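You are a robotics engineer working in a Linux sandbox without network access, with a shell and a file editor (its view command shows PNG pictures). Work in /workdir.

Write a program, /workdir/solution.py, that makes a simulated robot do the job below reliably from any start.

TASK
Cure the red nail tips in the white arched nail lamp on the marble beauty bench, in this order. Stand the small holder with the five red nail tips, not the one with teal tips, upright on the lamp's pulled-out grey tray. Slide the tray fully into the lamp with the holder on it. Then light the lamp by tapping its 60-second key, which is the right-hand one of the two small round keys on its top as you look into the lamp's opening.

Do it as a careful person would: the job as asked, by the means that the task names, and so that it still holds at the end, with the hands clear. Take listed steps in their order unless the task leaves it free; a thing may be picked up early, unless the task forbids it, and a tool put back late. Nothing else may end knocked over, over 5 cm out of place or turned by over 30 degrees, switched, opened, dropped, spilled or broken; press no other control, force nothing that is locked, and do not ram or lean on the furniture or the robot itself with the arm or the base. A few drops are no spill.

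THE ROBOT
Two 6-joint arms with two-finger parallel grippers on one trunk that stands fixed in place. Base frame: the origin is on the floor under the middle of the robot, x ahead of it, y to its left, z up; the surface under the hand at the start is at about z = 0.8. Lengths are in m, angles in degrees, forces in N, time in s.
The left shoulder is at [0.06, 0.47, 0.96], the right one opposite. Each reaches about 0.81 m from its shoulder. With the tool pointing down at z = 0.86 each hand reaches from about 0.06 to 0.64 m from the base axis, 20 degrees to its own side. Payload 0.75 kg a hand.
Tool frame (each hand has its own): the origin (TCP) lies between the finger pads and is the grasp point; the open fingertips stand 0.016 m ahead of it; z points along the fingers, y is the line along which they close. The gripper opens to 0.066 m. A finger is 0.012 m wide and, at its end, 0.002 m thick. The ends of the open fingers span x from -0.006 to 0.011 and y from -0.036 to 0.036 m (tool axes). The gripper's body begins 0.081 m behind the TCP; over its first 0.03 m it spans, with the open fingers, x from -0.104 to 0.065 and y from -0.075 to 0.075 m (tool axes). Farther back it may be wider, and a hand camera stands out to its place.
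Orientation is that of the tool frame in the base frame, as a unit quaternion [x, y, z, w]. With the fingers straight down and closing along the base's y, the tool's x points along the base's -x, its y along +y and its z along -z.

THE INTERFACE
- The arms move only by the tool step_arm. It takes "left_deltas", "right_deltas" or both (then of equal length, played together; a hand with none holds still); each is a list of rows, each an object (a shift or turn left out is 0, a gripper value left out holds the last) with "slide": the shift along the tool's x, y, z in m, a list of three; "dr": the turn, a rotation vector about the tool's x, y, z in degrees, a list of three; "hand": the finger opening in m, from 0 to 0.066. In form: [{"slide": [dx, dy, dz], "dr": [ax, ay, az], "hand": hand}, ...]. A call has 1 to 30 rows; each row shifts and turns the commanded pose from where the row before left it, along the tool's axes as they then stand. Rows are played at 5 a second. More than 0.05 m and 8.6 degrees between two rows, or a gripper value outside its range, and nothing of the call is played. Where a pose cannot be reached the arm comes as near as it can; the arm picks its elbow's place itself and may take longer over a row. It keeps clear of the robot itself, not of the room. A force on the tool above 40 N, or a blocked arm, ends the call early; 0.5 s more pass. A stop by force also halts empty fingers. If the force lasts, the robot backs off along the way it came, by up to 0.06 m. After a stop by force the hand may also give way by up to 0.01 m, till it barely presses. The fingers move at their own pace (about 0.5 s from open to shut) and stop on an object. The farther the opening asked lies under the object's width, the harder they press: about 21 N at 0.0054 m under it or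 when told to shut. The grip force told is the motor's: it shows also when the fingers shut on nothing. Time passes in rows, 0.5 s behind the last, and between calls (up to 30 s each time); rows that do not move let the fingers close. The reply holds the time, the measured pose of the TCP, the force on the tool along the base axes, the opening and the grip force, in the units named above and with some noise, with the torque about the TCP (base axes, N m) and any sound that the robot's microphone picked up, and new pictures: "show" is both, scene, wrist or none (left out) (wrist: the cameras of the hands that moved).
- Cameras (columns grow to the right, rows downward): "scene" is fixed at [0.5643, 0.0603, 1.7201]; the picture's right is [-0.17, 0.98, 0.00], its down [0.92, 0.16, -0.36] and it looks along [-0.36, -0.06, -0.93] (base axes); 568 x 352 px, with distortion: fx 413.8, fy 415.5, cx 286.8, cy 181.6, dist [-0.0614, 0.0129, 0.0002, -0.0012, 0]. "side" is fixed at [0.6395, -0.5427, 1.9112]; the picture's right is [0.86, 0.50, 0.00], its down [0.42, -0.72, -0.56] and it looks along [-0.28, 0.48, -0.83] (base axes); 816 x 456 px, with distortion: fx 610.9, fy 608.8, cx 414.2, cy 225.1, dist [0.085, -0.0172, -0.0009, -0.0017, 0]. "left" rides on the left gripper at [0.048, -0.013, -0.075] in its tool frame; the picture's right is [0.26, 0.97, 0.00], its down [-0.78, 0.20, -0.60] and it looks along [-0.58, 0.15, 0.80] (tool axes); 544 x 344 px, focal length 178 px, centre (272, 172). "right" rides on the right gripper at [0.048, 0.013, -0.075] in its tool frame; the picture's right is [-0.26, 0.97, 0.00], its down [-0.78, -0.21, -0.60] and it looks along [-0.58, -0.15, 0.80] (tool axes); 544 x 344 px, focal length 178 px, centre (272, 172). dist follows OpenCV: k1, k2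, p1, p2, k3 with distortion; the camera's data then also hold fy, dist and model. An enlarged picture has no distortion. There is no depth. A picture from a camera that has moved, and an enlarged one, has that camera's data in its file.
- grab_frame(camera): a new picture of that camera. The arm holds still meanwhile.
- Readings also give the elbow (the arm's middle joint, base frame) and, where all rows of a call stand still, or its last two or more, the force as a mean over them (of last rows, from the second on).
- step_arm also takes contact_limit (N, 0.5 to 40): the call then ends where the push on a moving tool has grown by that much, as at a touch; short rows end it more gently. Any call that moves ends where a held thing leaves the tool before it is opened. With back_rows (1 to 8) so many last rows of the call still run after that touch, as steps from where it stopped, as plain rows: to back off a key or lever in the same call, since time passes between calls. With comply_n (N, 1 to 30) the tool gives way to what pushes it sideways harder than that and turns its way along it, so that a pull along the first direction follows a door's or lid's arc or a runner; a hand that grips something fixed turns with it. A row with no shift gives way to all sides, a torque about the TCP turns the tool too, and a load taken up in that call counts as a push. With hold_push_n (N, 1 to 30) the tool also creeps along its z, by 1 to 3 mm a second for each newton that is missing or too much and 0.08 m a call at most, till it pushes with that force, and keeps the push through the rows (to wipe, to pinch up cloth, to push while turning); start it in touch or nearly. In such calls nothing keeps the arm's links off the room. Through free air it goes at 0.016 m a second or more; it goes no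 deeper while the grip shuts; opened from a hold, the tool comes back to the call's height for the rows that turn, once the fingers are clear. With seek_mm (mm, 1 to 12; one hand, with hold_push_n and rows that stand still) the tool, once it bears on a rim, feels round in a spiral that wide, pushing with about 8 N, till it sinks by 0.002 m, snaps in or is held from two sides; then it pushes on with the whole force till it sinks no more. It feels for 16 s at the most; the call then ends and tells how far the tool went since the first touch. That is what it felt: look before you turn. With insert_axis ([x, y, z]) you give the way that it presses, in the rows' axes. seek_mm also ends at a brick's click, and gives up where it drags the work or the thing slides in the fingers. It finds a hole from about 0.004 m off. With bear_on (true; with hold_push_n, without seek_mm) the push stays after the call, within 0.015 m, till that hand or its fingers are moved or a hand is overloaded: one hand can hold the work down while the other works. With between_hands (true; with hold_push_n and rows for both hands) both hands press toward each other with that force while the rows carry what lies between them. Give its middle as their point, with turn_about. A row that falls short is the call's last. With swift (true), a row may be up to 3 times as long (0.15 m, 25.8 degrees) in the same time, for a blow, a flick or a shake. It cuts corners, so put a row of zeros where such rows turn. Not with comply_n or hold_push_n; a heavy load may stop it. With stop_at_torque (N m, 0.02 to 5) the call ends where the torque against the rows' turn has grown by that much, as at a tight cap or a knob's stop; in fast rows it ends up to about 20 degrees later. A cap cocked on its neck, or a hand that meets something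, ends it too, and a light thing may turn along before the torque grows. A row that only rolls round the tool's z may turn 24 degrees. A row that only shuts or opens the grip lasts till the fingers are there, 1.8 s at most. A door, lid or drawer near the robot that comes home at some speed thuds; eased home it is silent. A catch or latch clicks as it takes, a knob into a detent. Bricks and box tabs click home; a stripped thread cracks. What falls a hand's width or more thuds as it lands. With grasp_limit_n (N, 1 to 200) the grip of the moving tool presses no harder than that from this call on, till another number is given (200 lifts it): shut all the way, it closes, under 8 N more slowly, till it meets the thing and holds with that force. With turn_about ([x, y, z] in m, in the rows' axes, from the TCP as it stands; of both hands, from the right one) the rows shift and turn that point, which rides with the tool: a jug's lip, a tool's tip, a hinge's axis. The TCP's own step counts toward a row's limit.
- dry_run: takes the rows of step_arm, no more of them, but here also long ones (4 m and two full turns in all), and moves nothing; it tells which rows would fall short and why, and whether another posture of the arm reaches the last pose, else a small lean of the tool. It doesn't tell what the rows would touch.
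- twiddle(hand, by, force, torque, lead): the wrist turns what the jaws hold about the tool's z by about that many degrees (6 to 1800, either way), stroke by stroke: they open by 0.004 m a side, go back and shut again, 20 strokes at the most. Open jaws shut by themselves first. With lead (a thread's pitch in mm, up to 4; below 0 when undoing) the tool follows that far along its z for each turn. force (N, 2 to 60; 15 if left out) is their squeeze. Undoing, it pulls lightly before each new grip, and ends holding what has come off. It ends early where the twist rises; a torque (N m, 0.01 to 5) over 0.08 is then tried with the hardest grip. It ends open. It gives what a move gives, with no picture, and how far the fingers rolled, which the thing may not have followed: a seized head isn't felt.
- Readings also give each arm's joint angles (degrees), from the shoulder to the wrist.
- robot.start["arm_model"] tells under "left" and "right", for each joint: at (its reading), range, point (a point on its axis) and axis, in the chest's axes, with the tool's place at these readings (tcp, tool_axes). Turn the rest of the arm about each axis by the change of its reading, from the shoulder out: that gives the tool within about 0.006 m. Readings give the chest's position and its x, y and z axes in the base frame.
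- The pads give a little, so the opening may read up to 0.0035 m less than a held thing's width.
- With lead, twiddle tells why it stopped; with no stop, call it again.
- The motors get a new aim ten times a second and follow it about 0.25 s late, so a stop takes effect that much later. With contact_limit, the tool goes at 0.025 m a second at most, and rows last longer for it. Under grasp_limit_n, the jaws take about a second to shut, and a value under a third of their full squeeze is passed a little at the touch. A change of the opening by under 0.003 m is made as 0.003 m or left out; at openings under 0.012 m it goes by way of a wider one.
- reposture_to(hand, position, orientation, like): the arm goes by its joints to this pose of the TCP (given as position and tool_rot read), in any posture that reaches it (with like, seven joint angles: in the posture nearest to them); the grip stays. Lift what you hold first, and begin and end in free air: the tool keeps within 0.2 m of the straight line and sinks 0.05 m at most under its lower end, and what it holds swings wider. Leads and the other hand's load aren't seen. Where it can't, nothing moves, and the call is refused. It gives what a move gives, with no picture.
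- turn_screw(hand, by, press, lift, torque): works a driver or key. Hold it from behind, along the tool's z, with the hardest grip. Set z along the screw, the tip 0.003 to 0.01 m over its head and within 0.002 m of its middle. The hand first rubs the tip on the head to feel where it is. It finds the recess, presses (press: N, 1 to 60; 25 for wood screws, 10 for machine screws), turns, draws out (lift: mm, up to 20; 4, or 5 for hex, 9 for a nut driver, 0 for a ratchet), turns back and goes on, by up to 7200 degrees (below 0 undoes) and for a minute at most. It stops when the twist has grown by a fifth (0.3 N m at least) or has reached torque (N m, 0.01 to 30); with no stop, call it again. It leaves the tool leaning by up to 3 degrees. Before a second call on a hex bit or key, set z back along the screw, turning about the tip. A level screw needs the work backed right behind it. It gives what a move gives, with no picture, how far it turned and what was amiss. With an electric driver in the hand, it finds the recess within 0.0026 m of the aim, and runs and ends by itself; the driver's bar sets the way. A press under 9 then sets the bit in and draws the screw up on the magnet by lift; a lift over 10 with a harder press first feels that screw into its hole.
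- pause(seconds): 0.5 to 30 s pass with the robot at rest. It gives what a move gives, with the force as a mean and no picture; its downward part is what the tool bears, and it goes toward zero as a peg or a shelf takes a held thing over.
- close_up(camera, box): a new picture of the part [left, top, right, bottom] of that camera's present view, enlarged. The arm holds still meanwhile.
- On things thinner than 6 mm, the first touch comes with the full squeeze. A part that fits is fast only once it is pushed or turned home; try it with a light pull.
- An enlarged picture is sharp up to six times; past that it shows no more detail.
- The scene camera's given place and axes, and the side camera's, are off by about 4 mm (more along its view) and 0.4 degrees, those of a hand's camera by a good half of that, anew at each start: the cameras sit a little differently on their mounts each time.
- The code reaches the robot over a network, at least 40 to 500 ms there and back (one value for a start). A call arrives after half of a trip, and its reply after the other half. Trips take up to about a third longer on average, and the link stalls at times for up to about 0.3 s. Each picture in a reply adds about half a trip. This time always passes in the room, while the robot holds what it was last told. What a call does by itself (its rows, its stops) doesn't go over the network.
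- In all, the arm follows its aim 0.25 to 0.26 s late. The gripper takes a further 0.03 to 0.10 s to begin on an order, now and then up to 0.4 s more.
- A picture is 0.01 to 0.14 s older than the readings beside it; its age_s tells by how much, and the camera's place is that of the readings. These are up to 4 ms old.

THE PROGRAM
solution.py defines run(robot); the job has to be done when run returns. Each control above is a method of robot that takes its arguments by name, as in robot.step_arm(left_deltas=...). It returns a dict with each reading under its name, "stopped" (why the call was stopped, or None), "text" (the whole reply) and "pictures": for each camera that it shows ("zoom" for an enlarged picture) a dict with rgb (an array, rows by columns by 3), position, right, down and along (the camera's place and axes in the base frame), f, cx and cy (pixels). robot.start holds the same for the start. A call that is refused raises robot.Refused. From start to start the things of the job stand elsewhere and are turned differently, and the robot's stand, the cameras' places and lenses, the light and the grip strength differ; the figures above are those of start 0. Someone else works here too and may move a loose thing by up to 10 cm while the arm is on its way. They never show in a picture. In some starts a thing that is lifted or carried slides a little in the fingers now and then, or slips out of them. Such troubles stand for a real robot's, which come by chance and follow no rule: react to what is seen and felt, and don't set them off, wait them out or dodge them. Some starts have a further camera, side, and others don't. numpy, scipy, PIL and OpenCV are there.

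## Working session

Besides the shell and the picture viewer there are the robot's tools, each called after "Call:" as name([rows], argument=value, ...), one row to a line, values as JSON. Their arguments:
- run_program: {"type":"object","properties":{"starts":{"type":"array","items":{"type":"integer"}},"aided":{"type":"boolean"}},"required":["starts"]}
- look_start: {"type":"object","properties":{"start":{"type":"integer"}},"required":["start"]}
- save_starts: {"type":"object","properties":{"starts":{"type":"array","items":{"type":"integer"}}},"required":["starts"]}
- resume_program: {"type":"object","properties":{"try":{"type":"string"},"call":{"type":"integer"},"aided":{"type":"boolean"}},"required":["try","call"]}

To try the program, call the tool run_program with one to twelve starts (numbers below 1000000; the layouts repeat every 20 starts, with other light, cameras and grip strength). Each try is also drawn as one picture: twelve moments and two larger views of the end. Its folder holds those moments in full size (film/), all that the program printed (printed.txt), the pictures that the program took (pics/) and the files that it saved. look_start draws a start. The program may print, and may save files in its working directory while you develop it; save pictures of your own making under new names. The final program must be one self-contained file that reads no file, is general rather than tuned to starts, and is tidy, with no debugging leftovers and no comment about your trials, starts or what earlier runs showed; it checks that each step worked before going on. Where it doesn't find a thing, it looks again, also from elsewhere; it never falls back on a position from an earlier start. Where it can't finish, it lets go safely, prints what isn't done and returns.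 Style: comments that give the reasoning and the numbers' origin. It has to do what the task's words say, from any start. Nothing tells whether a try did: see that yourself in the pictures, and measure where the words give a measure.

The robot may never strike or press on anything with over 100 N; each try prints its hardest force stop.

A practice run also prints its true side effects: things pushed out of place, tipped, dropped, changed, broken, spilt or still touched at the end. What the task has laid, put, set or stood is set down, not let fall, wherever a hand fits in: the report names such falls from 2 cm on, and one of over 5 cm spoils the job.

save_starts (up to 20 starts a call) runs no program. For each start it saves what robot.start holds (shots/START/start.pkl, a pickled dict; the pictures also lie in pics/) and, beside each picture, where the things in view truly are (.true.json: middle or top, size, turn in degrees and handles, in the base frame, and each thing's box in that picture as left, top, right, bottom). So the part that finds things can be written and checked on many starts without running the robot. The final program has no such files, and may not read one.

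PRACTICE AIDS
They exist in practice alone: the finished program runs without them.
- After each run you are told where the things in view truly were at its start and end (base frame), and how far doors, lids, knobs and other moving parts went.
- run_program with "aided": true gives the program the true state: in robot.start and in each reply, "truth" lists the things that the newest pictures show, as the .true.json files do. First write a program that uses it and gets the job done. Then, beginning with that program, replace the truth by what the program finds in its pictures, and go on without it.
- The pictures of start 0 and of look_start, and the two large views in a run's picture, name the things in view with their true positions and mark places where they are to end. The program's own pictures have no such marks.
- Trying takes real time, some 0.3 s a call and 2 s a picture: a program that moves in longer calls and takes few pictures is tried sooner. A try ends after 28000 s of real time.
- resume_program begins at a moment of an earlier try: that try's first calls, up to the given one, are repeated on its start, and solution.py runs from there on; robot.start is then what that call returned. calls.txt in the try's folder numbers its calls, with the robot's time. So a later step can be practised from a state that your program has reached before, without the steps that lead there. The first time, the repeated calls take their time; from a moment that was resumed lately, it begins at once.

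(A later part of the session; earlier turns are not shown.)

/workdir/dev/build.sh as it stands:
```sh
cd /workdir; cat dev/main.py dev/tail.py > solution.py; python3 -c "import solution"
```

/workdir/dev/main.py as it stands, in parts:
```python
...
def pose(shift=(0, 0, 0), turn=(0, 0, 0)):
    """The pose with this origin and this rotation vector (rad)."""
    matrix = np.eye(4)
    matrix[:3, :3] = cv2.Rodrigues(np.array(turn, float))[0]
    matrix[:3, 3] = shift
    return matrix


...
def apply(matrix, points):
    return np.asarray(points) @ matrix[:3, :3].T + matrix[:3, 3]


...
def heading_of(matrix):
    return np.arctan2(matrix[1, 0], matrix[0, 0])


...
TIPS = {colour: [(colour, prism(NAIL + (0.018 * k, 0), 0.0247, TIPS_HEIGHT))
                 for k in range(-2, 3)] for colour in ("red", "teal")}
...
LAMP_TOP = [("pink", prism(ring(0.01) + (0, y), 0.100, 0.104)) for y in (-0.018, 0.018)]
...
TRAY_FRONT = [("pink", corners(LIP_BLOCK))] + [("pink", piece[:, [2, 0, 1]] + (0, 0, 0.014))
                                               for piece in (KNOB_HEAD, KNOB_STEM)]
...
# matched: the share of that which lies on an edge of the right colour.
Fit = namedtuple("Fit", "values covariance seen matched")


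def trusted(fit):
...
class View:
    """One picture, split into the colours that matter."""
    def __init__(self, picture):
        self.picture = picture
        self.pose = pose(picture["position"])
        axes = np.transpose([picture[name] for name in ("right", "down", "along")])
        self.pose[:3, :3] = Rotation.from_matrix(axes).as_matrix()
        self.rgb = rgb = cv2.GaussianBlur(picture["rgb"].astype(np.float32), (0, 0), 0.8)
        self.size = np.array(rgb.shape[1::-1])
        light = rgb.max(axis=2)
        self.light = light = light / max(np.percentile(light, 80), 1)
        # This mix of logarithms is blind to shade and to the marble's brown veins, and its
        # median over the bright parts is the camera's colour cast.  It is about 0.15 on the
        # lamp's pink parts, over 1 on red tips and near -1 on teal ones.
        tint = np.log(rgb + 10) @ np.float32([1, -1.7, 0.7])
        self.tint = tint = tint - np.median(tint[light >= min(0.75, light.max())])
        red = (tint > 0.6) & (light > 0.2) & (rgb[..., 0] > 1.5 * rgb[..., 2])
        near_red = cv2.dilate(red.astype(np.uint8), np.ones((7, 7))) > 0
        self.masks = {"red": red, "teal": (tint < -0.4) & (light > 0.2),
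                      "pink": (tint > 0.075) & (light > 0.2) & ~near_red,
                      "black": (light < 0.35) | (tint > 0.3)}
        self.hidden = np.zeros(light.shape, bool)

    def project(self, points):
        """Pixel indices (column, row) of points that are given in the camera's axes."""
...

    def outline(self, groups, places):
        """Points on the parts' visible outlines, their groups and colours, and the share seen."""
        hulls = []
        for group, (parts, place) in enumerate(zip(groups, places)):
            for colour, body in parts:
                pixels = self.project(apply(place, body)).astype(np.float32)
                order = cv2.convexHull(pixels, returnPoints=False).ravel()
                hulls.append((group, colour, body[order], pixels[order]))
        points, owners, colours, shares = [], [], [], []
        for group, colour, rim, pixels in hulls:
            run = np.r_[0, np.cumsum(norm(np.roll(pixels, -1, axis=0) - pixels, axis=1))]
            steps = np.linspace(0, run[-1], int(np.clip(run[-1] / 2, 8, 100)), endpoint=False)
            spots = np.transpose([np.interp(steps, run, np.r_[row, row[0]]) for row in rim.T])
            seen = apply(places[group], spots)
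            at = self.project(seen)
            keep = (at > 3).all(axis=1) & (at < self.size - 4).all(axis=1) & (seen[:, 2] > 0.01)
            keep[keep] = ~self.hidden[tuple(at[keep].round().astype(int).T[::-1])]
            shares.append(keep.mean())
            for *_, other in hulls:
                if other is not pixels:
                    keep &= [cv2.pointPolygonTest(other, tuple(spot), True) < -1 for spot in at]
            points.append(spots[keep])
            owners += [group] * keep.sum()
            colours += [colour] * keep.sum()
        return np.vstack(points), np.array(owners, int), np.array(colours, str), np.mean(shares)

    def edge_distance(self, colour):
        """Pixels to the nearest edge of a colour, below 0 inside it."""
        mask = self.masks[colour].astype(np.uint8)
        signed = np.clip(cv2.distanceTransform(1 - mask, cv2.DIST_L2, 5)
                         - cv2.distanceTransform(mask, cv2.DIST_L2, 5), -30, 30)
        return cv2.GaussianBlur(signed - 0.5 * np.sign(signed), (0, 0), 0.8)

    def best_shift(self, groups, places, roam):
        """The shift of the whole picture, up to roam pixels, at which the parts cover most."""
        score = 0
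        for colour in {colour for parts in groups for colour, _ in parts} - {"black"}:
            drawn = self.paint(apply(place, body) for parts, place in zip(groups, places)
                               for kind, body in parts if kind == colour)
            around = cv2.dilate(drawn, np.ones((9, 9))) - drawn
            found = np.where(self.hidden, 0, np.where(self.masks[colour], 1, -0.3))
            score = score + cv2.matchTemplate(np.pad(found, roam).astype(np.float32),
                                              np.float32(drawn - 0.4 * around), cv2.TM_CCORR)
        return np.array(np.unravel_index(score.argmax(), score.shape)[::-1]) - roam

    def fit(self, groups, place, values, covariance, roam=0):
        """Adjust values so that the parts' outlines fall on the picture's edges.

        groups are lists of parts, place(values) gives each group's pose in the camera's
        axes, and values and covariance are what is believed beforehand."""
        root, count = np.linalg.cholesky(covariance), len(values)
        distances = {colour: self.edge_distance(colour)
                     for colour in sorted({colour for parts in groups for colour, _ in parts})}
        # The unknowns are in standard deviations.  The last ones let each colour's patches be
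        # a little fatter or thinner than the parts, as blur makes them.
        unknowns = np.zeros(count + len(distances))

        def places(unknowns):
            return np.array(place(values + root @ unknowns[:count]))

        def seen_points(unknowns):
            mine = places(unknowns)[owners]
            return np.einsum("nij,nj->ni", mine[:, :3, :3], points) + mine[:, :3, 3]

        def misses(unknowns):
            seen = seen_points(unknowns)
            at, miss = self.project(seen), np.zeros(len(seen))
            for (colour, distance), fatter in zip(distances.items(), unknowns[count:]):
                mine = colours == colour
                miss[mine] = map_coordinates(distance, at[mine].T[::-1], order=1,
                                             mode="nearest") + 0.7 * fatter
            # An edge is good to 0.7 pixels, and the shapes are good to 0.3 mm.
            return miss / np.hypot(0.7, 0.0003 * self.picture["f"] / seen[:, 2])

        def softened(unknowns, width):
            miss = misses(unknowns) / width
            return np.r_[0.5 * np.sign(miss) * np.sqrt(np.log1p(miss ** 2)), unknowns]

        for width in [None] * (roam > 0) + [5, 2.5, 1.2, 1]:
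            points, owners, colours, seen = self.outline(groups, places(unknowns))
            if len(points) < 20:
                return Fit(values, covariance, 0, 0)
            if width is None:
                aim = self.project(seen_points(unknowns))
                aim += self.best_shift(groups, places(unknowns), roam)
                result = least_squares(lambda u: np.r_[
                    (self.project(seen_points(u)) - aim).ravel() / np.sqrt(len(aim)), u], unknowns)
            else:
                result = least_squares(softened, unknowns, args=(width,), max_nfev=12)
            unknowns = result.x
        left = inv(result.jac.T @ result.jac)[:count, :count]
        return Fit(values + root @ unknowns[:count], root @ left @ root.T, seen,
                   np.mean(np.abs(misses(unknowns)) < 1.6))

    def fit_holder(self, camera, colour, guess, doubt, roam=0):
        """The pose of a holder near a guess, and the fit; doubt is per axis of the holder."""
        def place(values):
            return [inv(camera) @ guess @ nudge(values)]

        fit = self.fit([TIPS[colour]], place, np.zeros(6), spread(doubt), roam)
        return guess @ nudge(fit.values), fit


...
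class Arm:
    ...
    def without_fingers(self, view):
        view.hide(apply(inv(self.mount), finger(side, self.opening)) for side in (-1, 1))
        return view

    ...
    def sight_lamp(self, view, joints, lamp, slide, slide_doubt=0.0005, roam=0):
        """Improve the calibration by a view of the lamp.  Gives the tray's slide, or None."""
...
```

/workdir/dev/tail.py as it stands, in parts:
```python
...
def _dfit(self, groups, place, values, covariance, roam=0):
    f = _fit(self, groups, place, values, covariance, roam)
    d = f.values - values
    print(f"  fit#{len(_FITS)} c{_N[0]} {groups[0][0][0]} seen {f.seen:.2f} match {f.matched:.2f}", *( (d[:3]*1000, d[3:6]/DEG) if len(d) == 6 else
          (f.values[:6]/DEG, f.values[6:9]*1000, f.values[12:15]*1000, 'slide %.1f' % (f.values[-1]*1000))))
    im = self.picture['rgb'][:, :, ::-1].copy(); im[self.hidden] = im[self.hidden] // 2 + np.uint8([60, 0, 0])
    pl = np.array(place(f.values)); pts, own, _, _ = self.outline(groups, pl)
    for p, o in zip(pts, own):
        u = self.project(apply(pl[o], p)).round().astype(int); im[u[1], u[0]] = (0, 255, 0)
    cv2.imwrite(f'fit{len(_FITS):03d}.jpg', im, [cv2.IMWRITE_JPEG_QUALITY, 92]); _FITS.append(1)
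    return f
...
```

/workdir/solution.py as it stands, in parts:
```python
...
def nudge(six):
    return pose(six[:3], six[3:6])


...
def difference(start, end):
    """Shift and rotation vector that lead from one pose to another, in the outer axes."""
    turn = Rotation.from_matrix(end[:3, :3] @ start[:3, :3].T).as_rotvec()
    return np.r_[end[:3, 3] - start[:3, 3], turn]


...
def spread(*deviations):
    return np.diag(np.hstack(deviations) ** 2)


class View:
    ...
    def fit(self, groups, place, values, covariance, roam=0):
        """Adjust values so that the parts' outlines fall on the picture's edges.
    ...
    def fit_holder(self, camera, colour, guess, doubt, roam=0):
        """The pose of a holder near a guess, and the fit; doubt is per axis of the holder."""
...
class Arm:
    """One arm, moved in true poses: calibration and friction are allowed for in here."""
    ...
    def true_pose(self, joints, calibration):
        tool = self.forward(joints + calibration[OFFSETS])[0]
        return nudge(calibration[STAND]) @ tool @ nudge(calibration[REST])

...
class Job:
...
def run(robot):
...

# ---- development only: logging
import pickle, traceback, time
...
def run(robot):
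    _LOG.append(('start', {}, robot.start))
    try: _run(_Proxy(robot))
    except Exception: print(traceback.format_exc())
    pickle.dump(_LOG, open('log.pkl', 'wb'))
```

View /tmp/m.png

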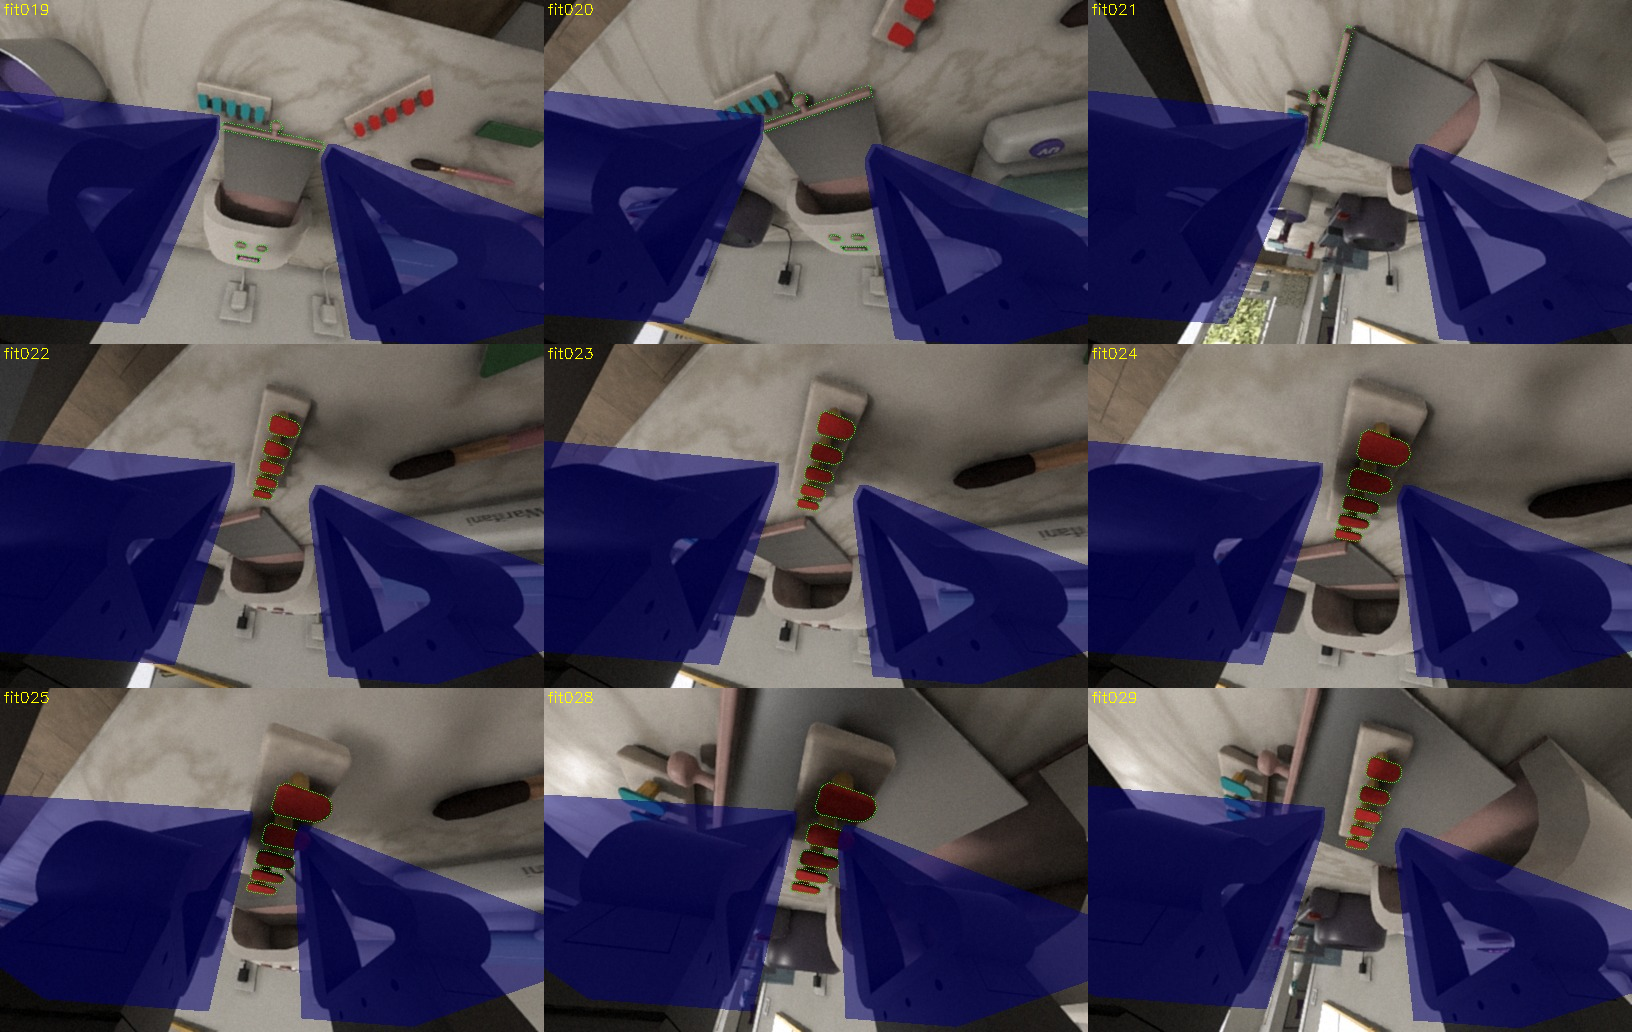

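```bash
cd /workdir && cat > dev/replay.py <<'E'
"""Replay a logged run through that run's own solution.py, collecting the hand-camera views."""
import pickle, sys, importlib.util, os, io, contextlib, tempfile
import numpy as np
class End(BaseException): pass
class Fake:
    class Refused(Exception): pass
    def __init__(s, log): s.log = log; s.i = 0; s.start = log[0][2]
    def __getattr__(s, name):
        def call(**k):
            s.i += 1
            if s.i >= len(s.log) or s.log[s.i][0] != name: raise End()
            return s.log[s.i][2]
        return call
def load(run, src=None):
    text = open(src or f'{run}/solution.py').read().split('# ---- development only')[0]
    m = type(sys)('m'); exec(compile(text, 'sol', 'exec'), m.__dict__); return m
def replay(run, src=None):
    m = load(run, src); log = pickle.load(open(f'{run}/log.pkl', 'rb')); fake = Fake(log)
    looks, jobs = [], []
    look, init = m.Arm.look, m.Job.__init__
    def l(self):
        v = look(self); looks.append(dict(call=fake.i, arm=self, view=v, joints=self.joints.copy(), opening=self.opening, cal=self.calibration.copy(), mount=self.mount.copy(), truth=log[fake.i][2].get('truth'))); return v
    def i(self, r): init(self, r); jobs.append(self)
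    m.Arm.look, m.Job.__init__ = l, i
    try:
        with contextlib.redirect_stdout(io.StringIO()): m.run(fake)
    except End: print('ended at call', fake.i)
    return m, jobs[0], looks, log
E
cat > dev/t12.py <<'E'
import sys; sys.path.insert(0,'dev')
from replay import *
np.set_printoptions(precision=1, suppress=True, linewidth=200)
m, job, looks, log = replay(sys.argv[1])
DEG=m.DEG
for L in looks:
    a=L['arm']; v=L['view']
    cam=a.true_pose(L['joints'], a.calibration)@a.mount
    # free 6-dof fit of the camera pose against the lamp only
    def place(x):
        t=m.inv(cam@m.nudge(x))@job.lamp; return t,t
    f=v.fit([m.LAMP_TOP,m.TRAY_FRONT],place,np.zeros(6),m.spread([0.01]*3,[0.3*DEG]*3),8)
    d=m.difference(cam,cam@m.nudge(f.values))
    s=f"c{L['call']} {a.name[0]} cam {cam[:3,3]*1000} lamp: {f.seen:.2f} {f.matched:.2f} dcam {d[:3]*1000} {d[3:]/DEG} sd {np.sqrt(np.diag(f.covariance))[:3]*1000}"
    t,f=v.fit_holder(cam,'teal',job.teal,[0.01,0.01,0.01,0.3*DEG,0.3*DEG,2*DEG],8)
    s+=f" teal {f.seen:.2f} {f.matched:.2f} {(t-job.teal)[:3,3]*1000}"
    print(s)
for a in job.arms: print(a.name,(m.inv(a.told_mount)@a.mount)[:3,3]*1000, a.calibration[:6]/DEG,a.calibration[6:9]*1000,a.calibration[9:12]/DEG)
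E
python3 dev/t12.py runs/007_start0
```

```text
c11 r cam [ 215.5    8.  1037. ] lamp: 0.99 0.99 dcam [-0.5  1.  -1.1] [ 0.1 -0.  -0. ] sd [0.6 0.3 0.7] teal 1.00 0.96 [-0.5 -1.9  1. ]
c13 r cam [253.5 -82.4 998.3] lamp: 0.99 0.94 dcam [-0.7 -0.4  1.8] [ 0.   0.  -0.1] sd [0.5 0.3 0.6] teal 1.00 1.00 [-0.3  0.5 -1.7]
c15 r cam [ 354.6 -137.8  997.6] lamp: 0.50 0.91 dcam [ 0.7 -2.9  4.2] [0.  0.1 0. ] sd [0.3 0.8 1.3] teal 0.75 1.00 [-2.2  2.9 -3.9]
c19 r cam [340.8 -26.2 922.5] lamp: 0.00 0.00 dcam [0. 0. 0.] [0. 0. 0.] sd [10. 10. 10.] teal 0.00 0.00 [0. 0. 0.]
c21 r cam [343.8  29.  913.4] lamp: 0.00 0.00 dcam [0. 0. 0.] [0. 0. 0.] sd [10. 10. 10.] teal 0.00 0.00 [0. 0. 0.]
c31 l cam [ 213.7  -20.6 1036.2] lamp: 1.00 0.96 dcam [-0.2 -1.1 -0.6] [-0.1  0.  -0. ] sd [0.6 0.4 0.8] teal 1.00 0.91 [ 2.2 -0.1 -6.1]
c33 l cam [253.5  67.9 997. ] lamp: 0.98 0.85 dcam [-0.5  1.3  3.2] [-0.   0.1  0.1] sd [0.6 0.3 0.6] teal 0.61 0.97 [ 0.9 -3.  -5.9]
c35 l cam [357.1 118.8 996.7] lamp: 0.50 0.86 dcam [0.5 2.8 2.5] [-0.1  0.   0. ] sd [0.3 0.9 1.3] teal 0.00 0.00 [0. 0. 0.]
c39 l cam [204.3 178.3 934.5] lamp: 0.58 0.65 dcam [-0.1  3.3  4. ] [-0.  -0.1  0.1] sd [1.1 0.6 2.2] teal 0.00 0.00 [0. 0. 0.]
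c41 l cam [213.5 167.  916.1] lamp: 0.58 0.68 dcam [-0.7  4.2  4.9] [-0.1 -0.1  0. ] sd [0.9 0.5 1.8] teal 0.00 0.00 [0. 0. 0.]
c44 l cam [220.6 159.9 882. ] lamp: 0.58 0.57 dcam [0.2 5.6 5. ] [-0. -0.  0.] sd [1.  0.5 1.5] teal 0.00 0.00 [0. 0. 0.]
c49 l cam [219.9 154.8 915.7] lamp: 0.51 0.35 dcam [12.5  2.2  4.6] [-0. -0. -0.] sd [1.2 1.  1.6] teal 0.00 0.00 [0. 0. 0.]
c51 l cam [371.4  63.1 911.8] lamp: 0.41 0.72 dcam [2.7 6.4 4.6] [0.  0.  0.1] sd [0.6 0.6 0.9] teal 0.31 0.99 [-2.4 -6.  -4.8]
c53 l cam [371.2  63.1 895.7] lamp: 0.64 0.44 dcam [ 0.1  1.  -2. ] [-0.   0.1 -0.1] sd [0.3 0.3 0.3] teal 0.13 1.00 [-1.2 -4.2 -3.4]
c55 l cam [371.7  63.3 890.2] lamp: 0.60 0.52 dcam [2.1 4.5 2.7] [ 0.  -0.  -0.2] sd [0.4 0.3 0.4] teal 0.08 1.00 [ 1.5 -0.6 -0.5]
c59 l cam [364.6  80.  928. ] lamp: 0.42 0.85 dcam [1.8 4.1 2.6] [-0.  -0.1 -0. ] sd [0.5 0.7 1. ] teal 0.24 0.94 [-1.5 -2.9 -2.9]
left [-0.5  0.4 -1.4] [ 0.4  0.2 -0.1  1.7 -1.3  1.5] [-10.1   0.7  -1. ] [ 0.  -0.1 -0. ]
right [ 0.4 -0.5 -1.4] [ 0.3 -0.   0.   1.7 -1.6  1.6] [-10.3   2.9  -0.6] [ 0.  -0.1 -0.3]
```

```bash
cd /workdir && cat > dev/bundle.py <<'E'
import sys; sys.path.insert(0,'dev')
from replay import *
from scipy.optimize import least_squares
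from scipy.ndimage import map_coordinates
np.set_printoptions(precision=2, suppress=True, linewidth=200)
def bundle(m, items, priors, show=True):
    """items: (view, groups, place(P)); priors: name -> sd array."""
    names=list(priors); sd=np.concatenate([np.atleast_1d(priors[n]) for n in names]); n0=len(sd)
    idx=np.cumsum([0]+[len(np.atleast_1d(priors[n])) for n in names])
    P=lambda u:{n:(u[:n0]*sd)[a:b] for n,a,b in zip(names,idx,idx[1:])}
    cols=['black','pink','red','teal']
    dist=[{c:v.edge_distance(c) for c in cols} for v,_,_ in items]
    u=np.zeros(n0+4)
    def miss(u):
        p=P(u); out=[]
        for (v,g,pl),d,(pts,own,col,_) in zip(items,dist,outl):
            M=np.array(pl(p))[own]; s=np.einsum('nij,nj->ni',M[:,:3,:3],pts)+M[:,:3,3]
            at=v.project(s); r=np.zeros(len(s))
            for k,c in enumerate(cols):
                q=col==c
                if q.any(): r[q]=map_coordinates(d[c],at[q].T[::-1],order=1,mode='nearest')+0.7*u[n0+k]
            out.append(r/np.hypot(0.7,0.0003*v.picture['f']/s[:,2]))
        return out
    for w in (5,2.5,1.2,1):
        outl=[v.outline(g,np.array(pl(P(u)))) for v,g,pl in items]
        def f(u):
            r=np.concatenate(miss(u))/w; return np.r_[0.5*np.sign(r)*np.sqrt(np.log1p(r*r)),u]
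        res=least_squares(f,u,max_nfev=10); u=res.x
    cov=np.linalg.inv(res.jac.T@res.jac); e=P(np.sqrt(np.diag(cov))); p=P(u)
    if show:
        print('cost',round(res.cost,1),'match',np.array([np.mean(abs(r)<1.6) for r in miss(u)]),'fat',u[n0:]*0.7)
        for n in names: print('  ',n,p[n],'+-',e[n])
    return p
if __name__=='__main__':
    m, job, looks, log = replay(sys.argv[1]); DEG=m.DEG; inv=m.inv; pose=m.pose
    a=job.arms[0]
    def S(c,s): 
        return pose(c)@np.diag(list(1+np.array(s))+[1])@pose(-np.array(c))
    KEYS,DISP,LIP,KNOB=m.LAMP_TOP[:2],m.LAMP_TOP[2:],m.TRAY_FRONT[:1],m.TRAY_FRONT[1:]
    red0=pose((0.2842,0.1209,0.8),(0,0,-44.2*DEG)); red1=pose((0.4015,0.003,0.809),(0,0,-75*DEG))
    red1=job.red.copy(); red1=pose((*red1[:2,3],0.809),(0,0,m.heading_of(red1))); teal=pose((*job.teal[:2,3],0.8),(0,0,m.heading_of(job.teal)))
    def item(L):
        c=L['call']
        def place(p):
            g=lambda n,k=1:p.get(n,np.zeros(k))
            cal=a.calibration.copy(); cal[12:]=0; cal[:6]+=p['off']*DEG; cal[6:9]+=p['stand']/1000; cal[9:12]+=p['standr']*DEG
            C=inv(a.true_pose(L['joints'],cal)@a.mount@pose(g('mount',3)/1000,g('mountr',3)*DEG)); C=np.diag([1+g('f')[0]/100]*2+[1,1])@C
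            T=C@job.lamp; lip=g('lip',4); tip=g('tips',3); d=g('disp',2); k=g('knob',2)
            H=lambda h,q:C@h@pose((q[0]/1000,q[1]/1000,0),(0,0,q[2]*DEG))@pose((0,0,tip[0]/1000))@S((0,0,0),(tip[1]/100,tip[2]/100,0))
            out=[T@pose((0,0,g('keyz')[0]/1000)),T@pose((d[0]/1000,0,d[1]/1000)),T@pose((lip[0]/1000,0,lip[1]/1000))@S((-.168,0,.012),(0,lip[2]/100,lip[3]/100)),T@pose((k[0]/1000,0,k[1]/1000)),H(teal,p['teal'])]
            if c<45: out.append(H(red0,p['red0']))
            if c>57: out.append(H(red1,p['red1']))
            return out
        return L['view'],[KEYS,DISP,LIP,KNOB,m.TIPS['teal']]+([m.TIPS['red']] if c<45 or c>57 else []),place
    items=[item(L) for L in looks if L['arm'] is a]
    base=dict(off=[.7,.7,.7,2,2,2],stand=[10,10,8],standr=[.2,.2,1],teal=[4,4,2],red0=[5,5,3],red1=[5,5,3])
    for extra in ({},dict(mount=[3]*3,mountr=[.3]*3),dict(f=[2]),dict(mount=[3]*3,mountr=[.3]*3,lip=[2,1,2,10],disp=[2,1],knob=[2,1],tips=[1,2,5],keyz=[1]),):
        print(list(extra)); bundle(m,items,{**base,**extra})
E
time python3 dev/bundle.py runs/007_start0
```

```text
[]
cost 299.5 match [0.93 0.89 0.68 0.85 0.9  0.82 0.22 0.8  0.62 0.5  0.94] fat [-0.8 -0.  -0.5 -0.4]
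   off [-0.19 -0.08  0.01  1.14 -0.91 -1.42] +- [0.02 0.02 0.02 0.03 0.04 0.05]
   stand [1.35 8.59 1.56] +- [0.24 0.27 0.23]
   standr [-0.   0.   0.1] +- [0.01 0.01 0.03]
   teal [-0.03 -1.04 -0.77] +- [0.17 0.16 0.15]
   red0 [-0.77  0.86 -0.58] +- [0.12 0.15 0.14]
   red1 [ 0.52 -0.22 -0.64] +- [0.19 0.18 0.29]
['mount', 'mountr']
cost 297.7 match [0.92 0.89 0.7  0.85 0.9  0.82 0.22 0.82 0.64 0.52 0.93] fat [-0.81  0.01 -0.5  -0.42]
   off [-0.1  -0.05 -0.    1.15 -0.88 -1.4 ] +- [0.02 0.03 0.03 0.03 0.04 0.05]
   stand [2.44 7.72 1.76] +- [0.26 0.28 0.24]
   standr [-0.01  0.    0.24] +- [0.01 0.01 0.03]
   teal [ 0.01 -1.07 -0.7 ] +- [0.17 0.16 0.19]
   red0 [-0.73  0.75 -0.58] +- [0.13 0.15 0.14]
   red1 [ 0.34 -0.15 -0.73] +- [0.19 0.2  0.27]
   mount [ 0.05  0.02 -0.48] +- [0.11 0.1  0.12]
   mountr [ 0.01 -0.05  0.  ] +- [0.01 0.01 0.02]
['f']
cost 297.6 match [0.91 0.89 0.66 0.84 0.9  0.81 0.21 0.81 0.62 0.52 0.93] fat [-0.77  0.01 -0.5  -0.4 ]
   off [-0.05 -0.08  0.02  1.12 -0.92 -1.39] +- [0.02 0.03 0.02 0.03 0.04 0.05]
   stand [2.48 8.76 1.65] +- [0.24 0.27 0.25]
   standr [0.   0.01 0.15] +- [0.01 0.01 0.03]
   teal [-0.03 -1.07 -0.72] +- [0.17 0.17 0.17]
   red0 [-0.67  0.98 -0.65] +- [0.12 0.16 0.13]
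   red1 [ 0.62 -0.28 -0.74] +- [0.19 0.19 0.25]
   f [-0.13] +- [0.07]
['mount', 'mountr', 'lip', 'disp', 'knob', 'tips', 'keyz']
cost 275.4 match [0.94 0.9  0.7  0.88 0.93 0.84 0.25 0.8  0.66 0.51 0.96] fat [-0.7  -0.12 -0.3  -0.29]
   off [-0.1  -0.14  0.02  1.09 -0.84 -1.15] +- [0.03 0.03 0.02 0.04 0.04 0.06]
   stand [2.11 8.01 0.67] +- [0.3  0.33 0.29]
   standr [ 0.   -0.01  0.1 ] +- [0.01 0.01 0.04]
   teal [ 0.75 -1.5  -0.11] +- [0.2 0.2 0.2]
   red0 [-0.73 -0.04 -0.63] +- [0.16 0.19 0.16]
   red1 [ 0.84 -1.03 -0.47] +- [0.21 0.23 0.29]
   mount [-0.34  0.02 -0.61] +- [0.12 0.13 0.14]
   mountr [ 0.01 -0.01 -0.01] +- [0.01 0.02 0.02]
   lip [-0.58  0.22 -0.46  6.05] +- [0.14 0.12 0.32 1.56]
   disp [ 3.22 -0.93] +- [0.38 0.21]
   knob [-0.32  1.07] +- [0.18 0.13]
   tips [-0.17 -0.57 -3.66] +- [0.06 0.13 0.46]
   keyz [-0.31] +- [0.13]
real	0m50.146s
user	1m1.016s
sys	0m0.528s
```

```bash
cd /workdir && python3 - <<'E'
s=open('dev/main.py').read()
a=s.index('    def outline(self, groups, places):'); b=s.index('    def best_shift(')
s=s[:a]+'''    def in_view(self, at):
        inside = (at > 2).all(axis=1) & (at < self.size - 3).all(axis=1)
        inside[inside] = ~self.hidden[tuple(at[inside].round().astype(int).T[::-1])]
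        return inside

    def outline(self, groups, places):
        """Points on the parts' visible outlines, two pixels apart."""
        hulls = []
        for group, (parts, place) in enumerate(zip(groups, places)):
            for colour, body in parts:
                pixels = self.project(apply(place, body)).astype(np.float32)
                order = cv2.convexHull(pixels, returnPoints=False).ravel()
                hulls.append((group, colour, body[order], pixels[order]))
        points, normals, owners, colours, shares = [], [], [], [], []
        for group, colour, rim, pixels in hulls:
            sides = np.roll(pixels, -1, axis=0) - pixels
            run = np.r_[0, np.cumsum(norm(sides, axis=1))]
            steps = np.linspace(0, run[-1], int(np.clip(run[-1] / 2, 8, 100)), endpoint=False)
            spots = np.transpose([np.interp(steps, run, np.r_[row, row[0]]) for row in rim.T])
            along = sides[np.searchsorted(run[1:-1], steps, side="right")]
            outward = along[:, ::-1] * (1, -1) / (norm(along, axis=1, keepdims=True) + 1e-9)
            seen = apply(places[group], spots)
            at = self.project(seen)
            keep = self.in_view(at) & (seen[:, 2] > 0.01)
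            shares.append(keep.mean())
            for *_, other in hulls:
                if other is not pixels:
                    keep &= [cv2.pointPolygonTest(other, tuple(spot), True) < -1 for spot in at]
            points.append(spots[keep])
            normals.append(outward[keep])
            owners += [group] * keep.sum()
            colours += [colour] * keep.sum()
        return Outline(np.vstack(points), np.vstack(normals), np.array(owners, int),
                       np.array(colours, str), np.mean(shares))

    def edges(self, outline, at):
        """How many pixels along each normal the colour ends (the nearest such place), or NaN."""
        steps = np.arange(-16.0, 16.5)
        probes = at[:, None] + steps[:, None] * outline.normals[:, None]
        inside = np.zeros(probes.shape[:2])
        for colour in set(outline.colours):
            mine = outline.colours == colour
            inside[mine] = map_coordinates(self.blurred[colour], probes[mine].T[::-1], order=1,
                                           mode="nearest").T - 0.5
        ends = (inside[:, :-1] > 0) & (inside[:, 1:] <= 0)
        rows, nearest = np.arange(len(at)), np.where(ends, abs(steps[:-1] + 0.5), 99).argmin(axis=1)
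        before, after = inside[rows, nearest], inside[rows, nearest + 1]
        offsets = steps[nearest] + before / np.maximum(before - after, 1e-6)
        found = ends[rows, nearest] & self.in_view(at + offsets[:, None] * outline.normals)
        return np.where(found, offsets, np.nan)

'''+s[b:]
a=s.index('        root, count = np.linalg.cholesky(covariance), len(values)'); b=s.index('    def fit_holder(')
s=s[:a]+'''        root, count = np.linalg.cholesky(covariance), len(values)
        colours = np.array(sorted({colour for parts in groups for colour, _ in parts}))
        # The unknowns are in standard deviations.  The last ones let each colour's patches be
        # some 0.7 pixels fatter or thinner than the parts, as blur makes them.
        unknowns = np.zeros(count + len(colours))
        unit = np.eye(len(unknowns))

        def places(unknowns):
            return np.array(place(values + root @ unknowns[:count]))

        def seen_points(unknowns):
            mine = places(unknowns)[outline.owners]
            return np.einsum("nij,nj->ni", mine[:, :3, :3], outline.points) + mine[:, :3, 3]

        def pixels(unknowns):
            fatter = 0.7 * (outline.colours[:, None] == colours) @ unknowns[count:]
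            return self.project(seen_points(unknowns)) + fatter[:, None] * outline.normals

        # Misses beyond a width, in standard deviations, count ever less.
        for width in [None] * (roam > 0) + [6, 3, 1.5, 1, 1]:
            outline = self.outline(groups, places(unknowns))
            if len(outline.points) < 20:
                return Fit(values, covariance, 0, 0)
            if width is None:
                aim = pixels(unknowns) + self.best_shift(groups, places(unknowns), roam)
                unknowns = least_squares(lambda trial: np.r_[
                    (pixels(trial) - aim).ravel() / np.sqrt(len(aim)), trial], unknowns).x
                continue
            at = pixels(unknowns)
            # An edge is good to 0.7 pixels, and the shapes are good to 0.3 mm.
            noise = np.hypot(0.7, 0.0003 * self.picture["f"] / seen_points(unknowns)[:, 2])
            slopes = np.transpose([((pixels(unknowns + 0.001 * step) - at) * outline.normals)
                                   .sum(axis=1) / (0.001 * noise) for step in unit])
            for _ in range(3):
                misses = np.nan_to_num(self.edges(outline, pixels(unknowns)) / noise, nan=1e3)
                # Neighbouring points share their errors: four of them count as one.
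                weights = 0.25 / (1 + (misses / width) ** 2) * (misses < 1e3)
                knowledge = unit + slopes.T * weights @ slopes
                unknowns = unknowns + np.linalg.solve(
                    knowledge, slopes.T @ (weights * misses) - unknowns)
        return Fit(values + root @ unknowns[:count], root @ inv(knowledge)[:count, :count] @ root.T,
                   outline.seen, np.mean(np.abs(misses) < 1.6))

'''+s[b:]
s=s.replace('''Fit = namedtuple("Fit", "values covariance seen matched")
''','''Fit = namedtuple("Fit", "values covariance seen matched")
Outline = namedtuple("Outline", "points normals owners colours seen")
''')
s=s.replace('''        self.hidden = np.zeros(light.shape, bool)
''','''        self.blurred = {colour: cv2.GaussianBlur(mask.astype(np.float32), (0, 0), 0.7)
                        for colour, mask in self.masks.items()}
        self.hidden = np.zeros(light.shape, bool)
''')
open('dev/main.py','w').write(s)
t=open('dev/tail.py').read()
t=t.replace("pts, own, _, _ = self.outline(groups, pl)","o_ = self.outline(groups, pl); pts, own = o_.points, o_.owners")
open('dev/tail.py','w').write(t)
E
cat > dev/t13.py <<'E'
# re-do the calibration of a logged run with the current main.py
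import sys,time; sys.path.insert(0,'dev')
from replay import *
import main as n
np.set_printoptions(precision=2, suppress=True, linewidth=200)
m, job, looks, log = replay(sys.argv[1]); DEG=m.DEG
class R: start=log[0][2]
for name in ('left','right'):
    a=n.Arm(R,name); Ls=[L for L in looks if L['arm'].name==name]
    if not Ls: continue
    a.mount=Ls[-1]['mount']
    for k,L in enumerate(Ls):
        a.opening=L['opening']; v=a.without_fingers(n.View(L['view'].picture))
        if k<3:
            t=time.time(); a.sight_lamp(v,L['joints'],job.lamp,0,roam=12 if k else 45)
            sd=np.sqrt(np.diag(a.doubt))
            print(name,L['call'],a.calibration[:6]/DEG,a.calibration[6:9]*1000,a.calibration[12:15]*1000,'sd',sd[:6]/DEG,sd[6:9]*1000,round(time.time()-t,2))
    a.calibration[12:]=0
    for L in Ls:
        a.opening=L['opening']; v=a.without_fingers(n.View(L['view'].picture))
        cam=a.true_pose(L['joints'], a.calibration)@a.mount
        def place(x):
            t=m.inv(cam@m.nudge(x))@job.lamp; return t,t
        f=v.fit([n.LAMP_TOP,n.TRAY_FRONT],place,np.zeros(6),m.spread([0.01]*3,[0.1*DEG]*3),8)
        d=m.difference(cam,cam@m.nudge(f.values))
        s=f"c{L['call']} {a.name[0]} lamp: {f.seen:.2f} {f.matched:.2f} dcam {d[:3]*1000} sd {np.sqrt(np.diag(f.covariance))[:3]*1000}"
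        t,f=v.fit_holder(cam,'teal',job.teal,[0.01,0.01,0.01,0.3*DEG,0.3*DEG,2*DEG],8)
        s+=f" teal {f.seen:.2f} {f.matched:.2f} {(t-job.teal)[:3,3]*1000}"
        g=n.pose((0.2842,0.1209,0.8),(0,0,-44.2*DEG)) if L['call']<45 else job.red
        t,f=v.fit_holder(cam,'red',g,[0.01,0.01,0.01,0.3*DEG,0.3*DEG,2*DEG],18)
        s+=f" red {f.seen:.2f} {f.matched:.2f} {(t)[:3,3]*1000}"
        print(s)
E
python3 dev/t13.py runs/007_start0
```

```text
left 31 [ 0.2  -0.11 -0.07  2.45 -0.94  0.95] [-8.97 -0.1  -0.19] [ 0.04 -0.   -0.  ] sd [0.62 0.57 0.65 0.78 1.19 1.22] [6.38 8.3  5.6 ] 0.12
left 33 [ 0.13 -0.1  -0.05  2.64 -1.81  0.26] [-10.03   4.21  -1.01] [ 0.    0.11 -0.04] sd [0.6  0.57 0.6  0.51 0.8  0.88] [5.82 6.6  5.23] 0.1
left 35 [ 0.06  0.11 -0.01  2.44 -2.07  0.15] [-11.83   3.14   0.35] [ 0.27 -0.01 -0.01] sd [0.59 0.52 0.58 0.39 0.65 0.83] [5.46 5.53 4.82] 0.15
c31 l lamp: 1.00 0.90 dcam [-0.34 -0.27 -0.37] sd [0.7  0.58 0.84] teal 1.00 0.83 [ 1.05 -1.02 -3.67] red 1.00 0.98 [283.12 121.81 798.48]
c33 l lamp: 0.98 0.80 dcam [ 0.25 -0.27  0.31] sd [0.63 0.55 0.68] teal 0.61 0.96 [ 0.28 -2.58 -3.51] red 0.31 1.00 [283.57 121.27 798.17]
c35 l lamp: 0.50 0.82 dcam [-0.03  0.81  0.54] sd [0.58 1.56 2.7 ] teal 0.00 0.00 [0. 0. 0.] red 0.00 0.00 [284.2 120.9 800. ]
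c39 l lamp: 0.58 0.65 dcam [2.13 0.39 0.27] sd [1.04 0.61 2.18] teal 0.00 0.00 [0. 0. 0.] red 1.00 0.96 [282.96 119.8  798.36]
c41 l lamp: 0.58 0.68 dcam [2.2  0.66 0.55] sd [0.86 0.54 1.76] teal 0.00 0.00 [0. 0. 0.] red 1.00 0.98 [282.81 119.7  798.31]
c44 l lamp: 0.58 0.52 dcam [1.9  1.82 1.44] sd [0.94 0.63 2.16] teal 0.00 0.00 [0. 0. 0.] red 1.00 0.92 [281.74 119.74 798.96]
c49 l lamp: 0.53 0.21 dcam [3.14 8.03 1.29] sd [1.97 5.01 8.31] teal 0.00 0.00 [0. 0. 0.] red 0.99 0.22 [401.13  13.2  783.99]
c51 l lamp: 0.41 0.68 dcam [2.32 3.33 3.82] sd [0.94 1.07 1.74] teal 0.32 0.96 [-2.58 -3.44 -3.57] red 0.95 0.24 [406.3    5.95 818.15]
c53 l lamp: 0.46 0.48 dcam [1.69 2.08 2.28] sd [0.84 0.74 1.32] teal 0.14 1.00 [-2.72 -3.22 -3.58] red 0.92 0.63 [398.78  18.84 824.17]
c55 l lamp: 0.56 0.42 dcam [1.94 2.15 2.59] sd [0.57 0.46 0.73] teal 0.09 0.96 [-0.2   0.35 -0.75] red 0.92 0.89 [404.06   1.78 818.74]
c59 l lamp: 0.42 0.80 dcam [1.16 1.61 1.55] sd [1.01 1.23 2.36] teal 0.25 0.92 [-2.68 -3.79 -4.52] red 1.00 1.00 [405.42   1.35 806.08]
right 11 [ 0.21 -0.09 -0.08  1.9  -1.34  1.57] [-10.39   2.5   -0.68] [0.05 0.01 0.  ] sd [0.62 0.58 0.65 0.77 1.21 1.21] [6.34 8.23 5.6 ] 0.1
right 13 [ 0.13 -0.09 -0.08  2.17 -2.13  0.93] [-11.24  -1.25  -0.88] [ 0.   -0.04 -0.09] sd [0.6  0.57 0.6  0.49 0.8  0.88] [5.77 6.54 5.11] 0.1
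right 15 [ 0.12 -0.16 -0.14  2.4  -2.13  0.7 ] [-10.93  -2.19  -1.12] [ 0.11 -0.02 -0.13] sd [0.59 0.52 0.58 0.37 0.64 0.84] [5.46 5.5  4.68] 0.09
c11 r lamp: 0.99 0.95 dcam [ 0.03  0.17 -0.21] sd [0.7  0.58 0.81] teal 1.00 0.90 [-0.39 -1.75 -0.98] red 1.00 0.00 [284.2 120.9 800. ]
c13 r lamp: 0.99 0.92 dcam [-0.08  0.1  -0.01] sd [0.55 0.53 0.63] teal 1.00 0.99 [-0.78 -0.4  -0.26] red 0.00 0.00 [284.2 120.9 800. ]
c15 r lamp: 0.50 0.91 dcam [ 0.02 -1.81  2.73] sd [0.6  1.38 2.62] teal 0.76 1.00 [-1.26  0.39 -0.9 ] red 0.00 0.00 [284.2 120.9 800. ]
c19 r lamp: 0.00 0.00 dcam [0. 0. 0.] sd [10. 10. 10.] teal 0.00 0.00 [0. 0. 0.] red 0.64 0.78 [280.42 121.15 800.35]
c21 r lamp: 0.00 0.00 dcam [0. 0. 0.] sd [10. 10. 10.] teal 0.00 0.00 [0. 0. 0.] red 1.00 0.98 [280.53 121.45 800.81]
```

```bash
cd /workdir && cat > dev/t14.py <<'E'
import sys,time; sys.path.insert(0,'dev')
from replay import *
import main as n, cv2
m, job, looks, log = replay(sys.argv[1]); DEG=m.DEG
class R: start=log[0][2]
a=n.Arm(R,'left'); Ls=[L for L in looks if L['arm'].name=='left']; a.mount=Ls[-1]['mount']
out=[]
for k,L in enumerate(Ls):
    a.opening=L['opening']; v=a.without_fingers(n.View(L['view'].picture))
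    if k<3: a.sight_lamp(v,L['joints'],job.lamp,0,roam=12 if k else 45)
    if L['call'] not in (33,35,41,55,59,51): continue
    cam=a.true_pose(L['joints'], a.calibration)@a.mount
    T=n.inv(cam)@job.lamp; o=v.outline([n.LAMP_TOP,n.TRAY_FRONT],[T,T]); at=v.project(n.apply(T,o.points))
    S=4; im=cv2.resize(np.clip(v.picture['rgb'][:,:,::-1]*1.4,0,255).astype(np.uint8),None,fx=S,fy=S,interpolation=cv2.INTER_CUBIC)
    mk=cv2.resize(v.blurred['pink'],None,fx=S,fy=S,interpolation=cv2.INTER_LINEAR)>0.5
    e=mk^cv2.erode(mk.astype(np.uint8),np.ones((3,3))).astype(bool); im[e]=(255,255,0)
    for p in at: cv2.circle(im,tuple(((p+0.5)*S).astype(int)),1,(0,255,0),-1)
    c=((at.mean(0))*S).astype(int); c=np.clip(c,(330,380),(544*S-330,344*S-380))
    out.append(im[c[1]-380:c[1]+380,c[0]-330:c[0]+330])
cv2.imwrite('/tmp/m.png',np.vstack([np.hstack(out[:3]),np.hstack(out[3:6])]))
E
python3 dev/t14.py runs/007_start0
```

```text
(no output)
```

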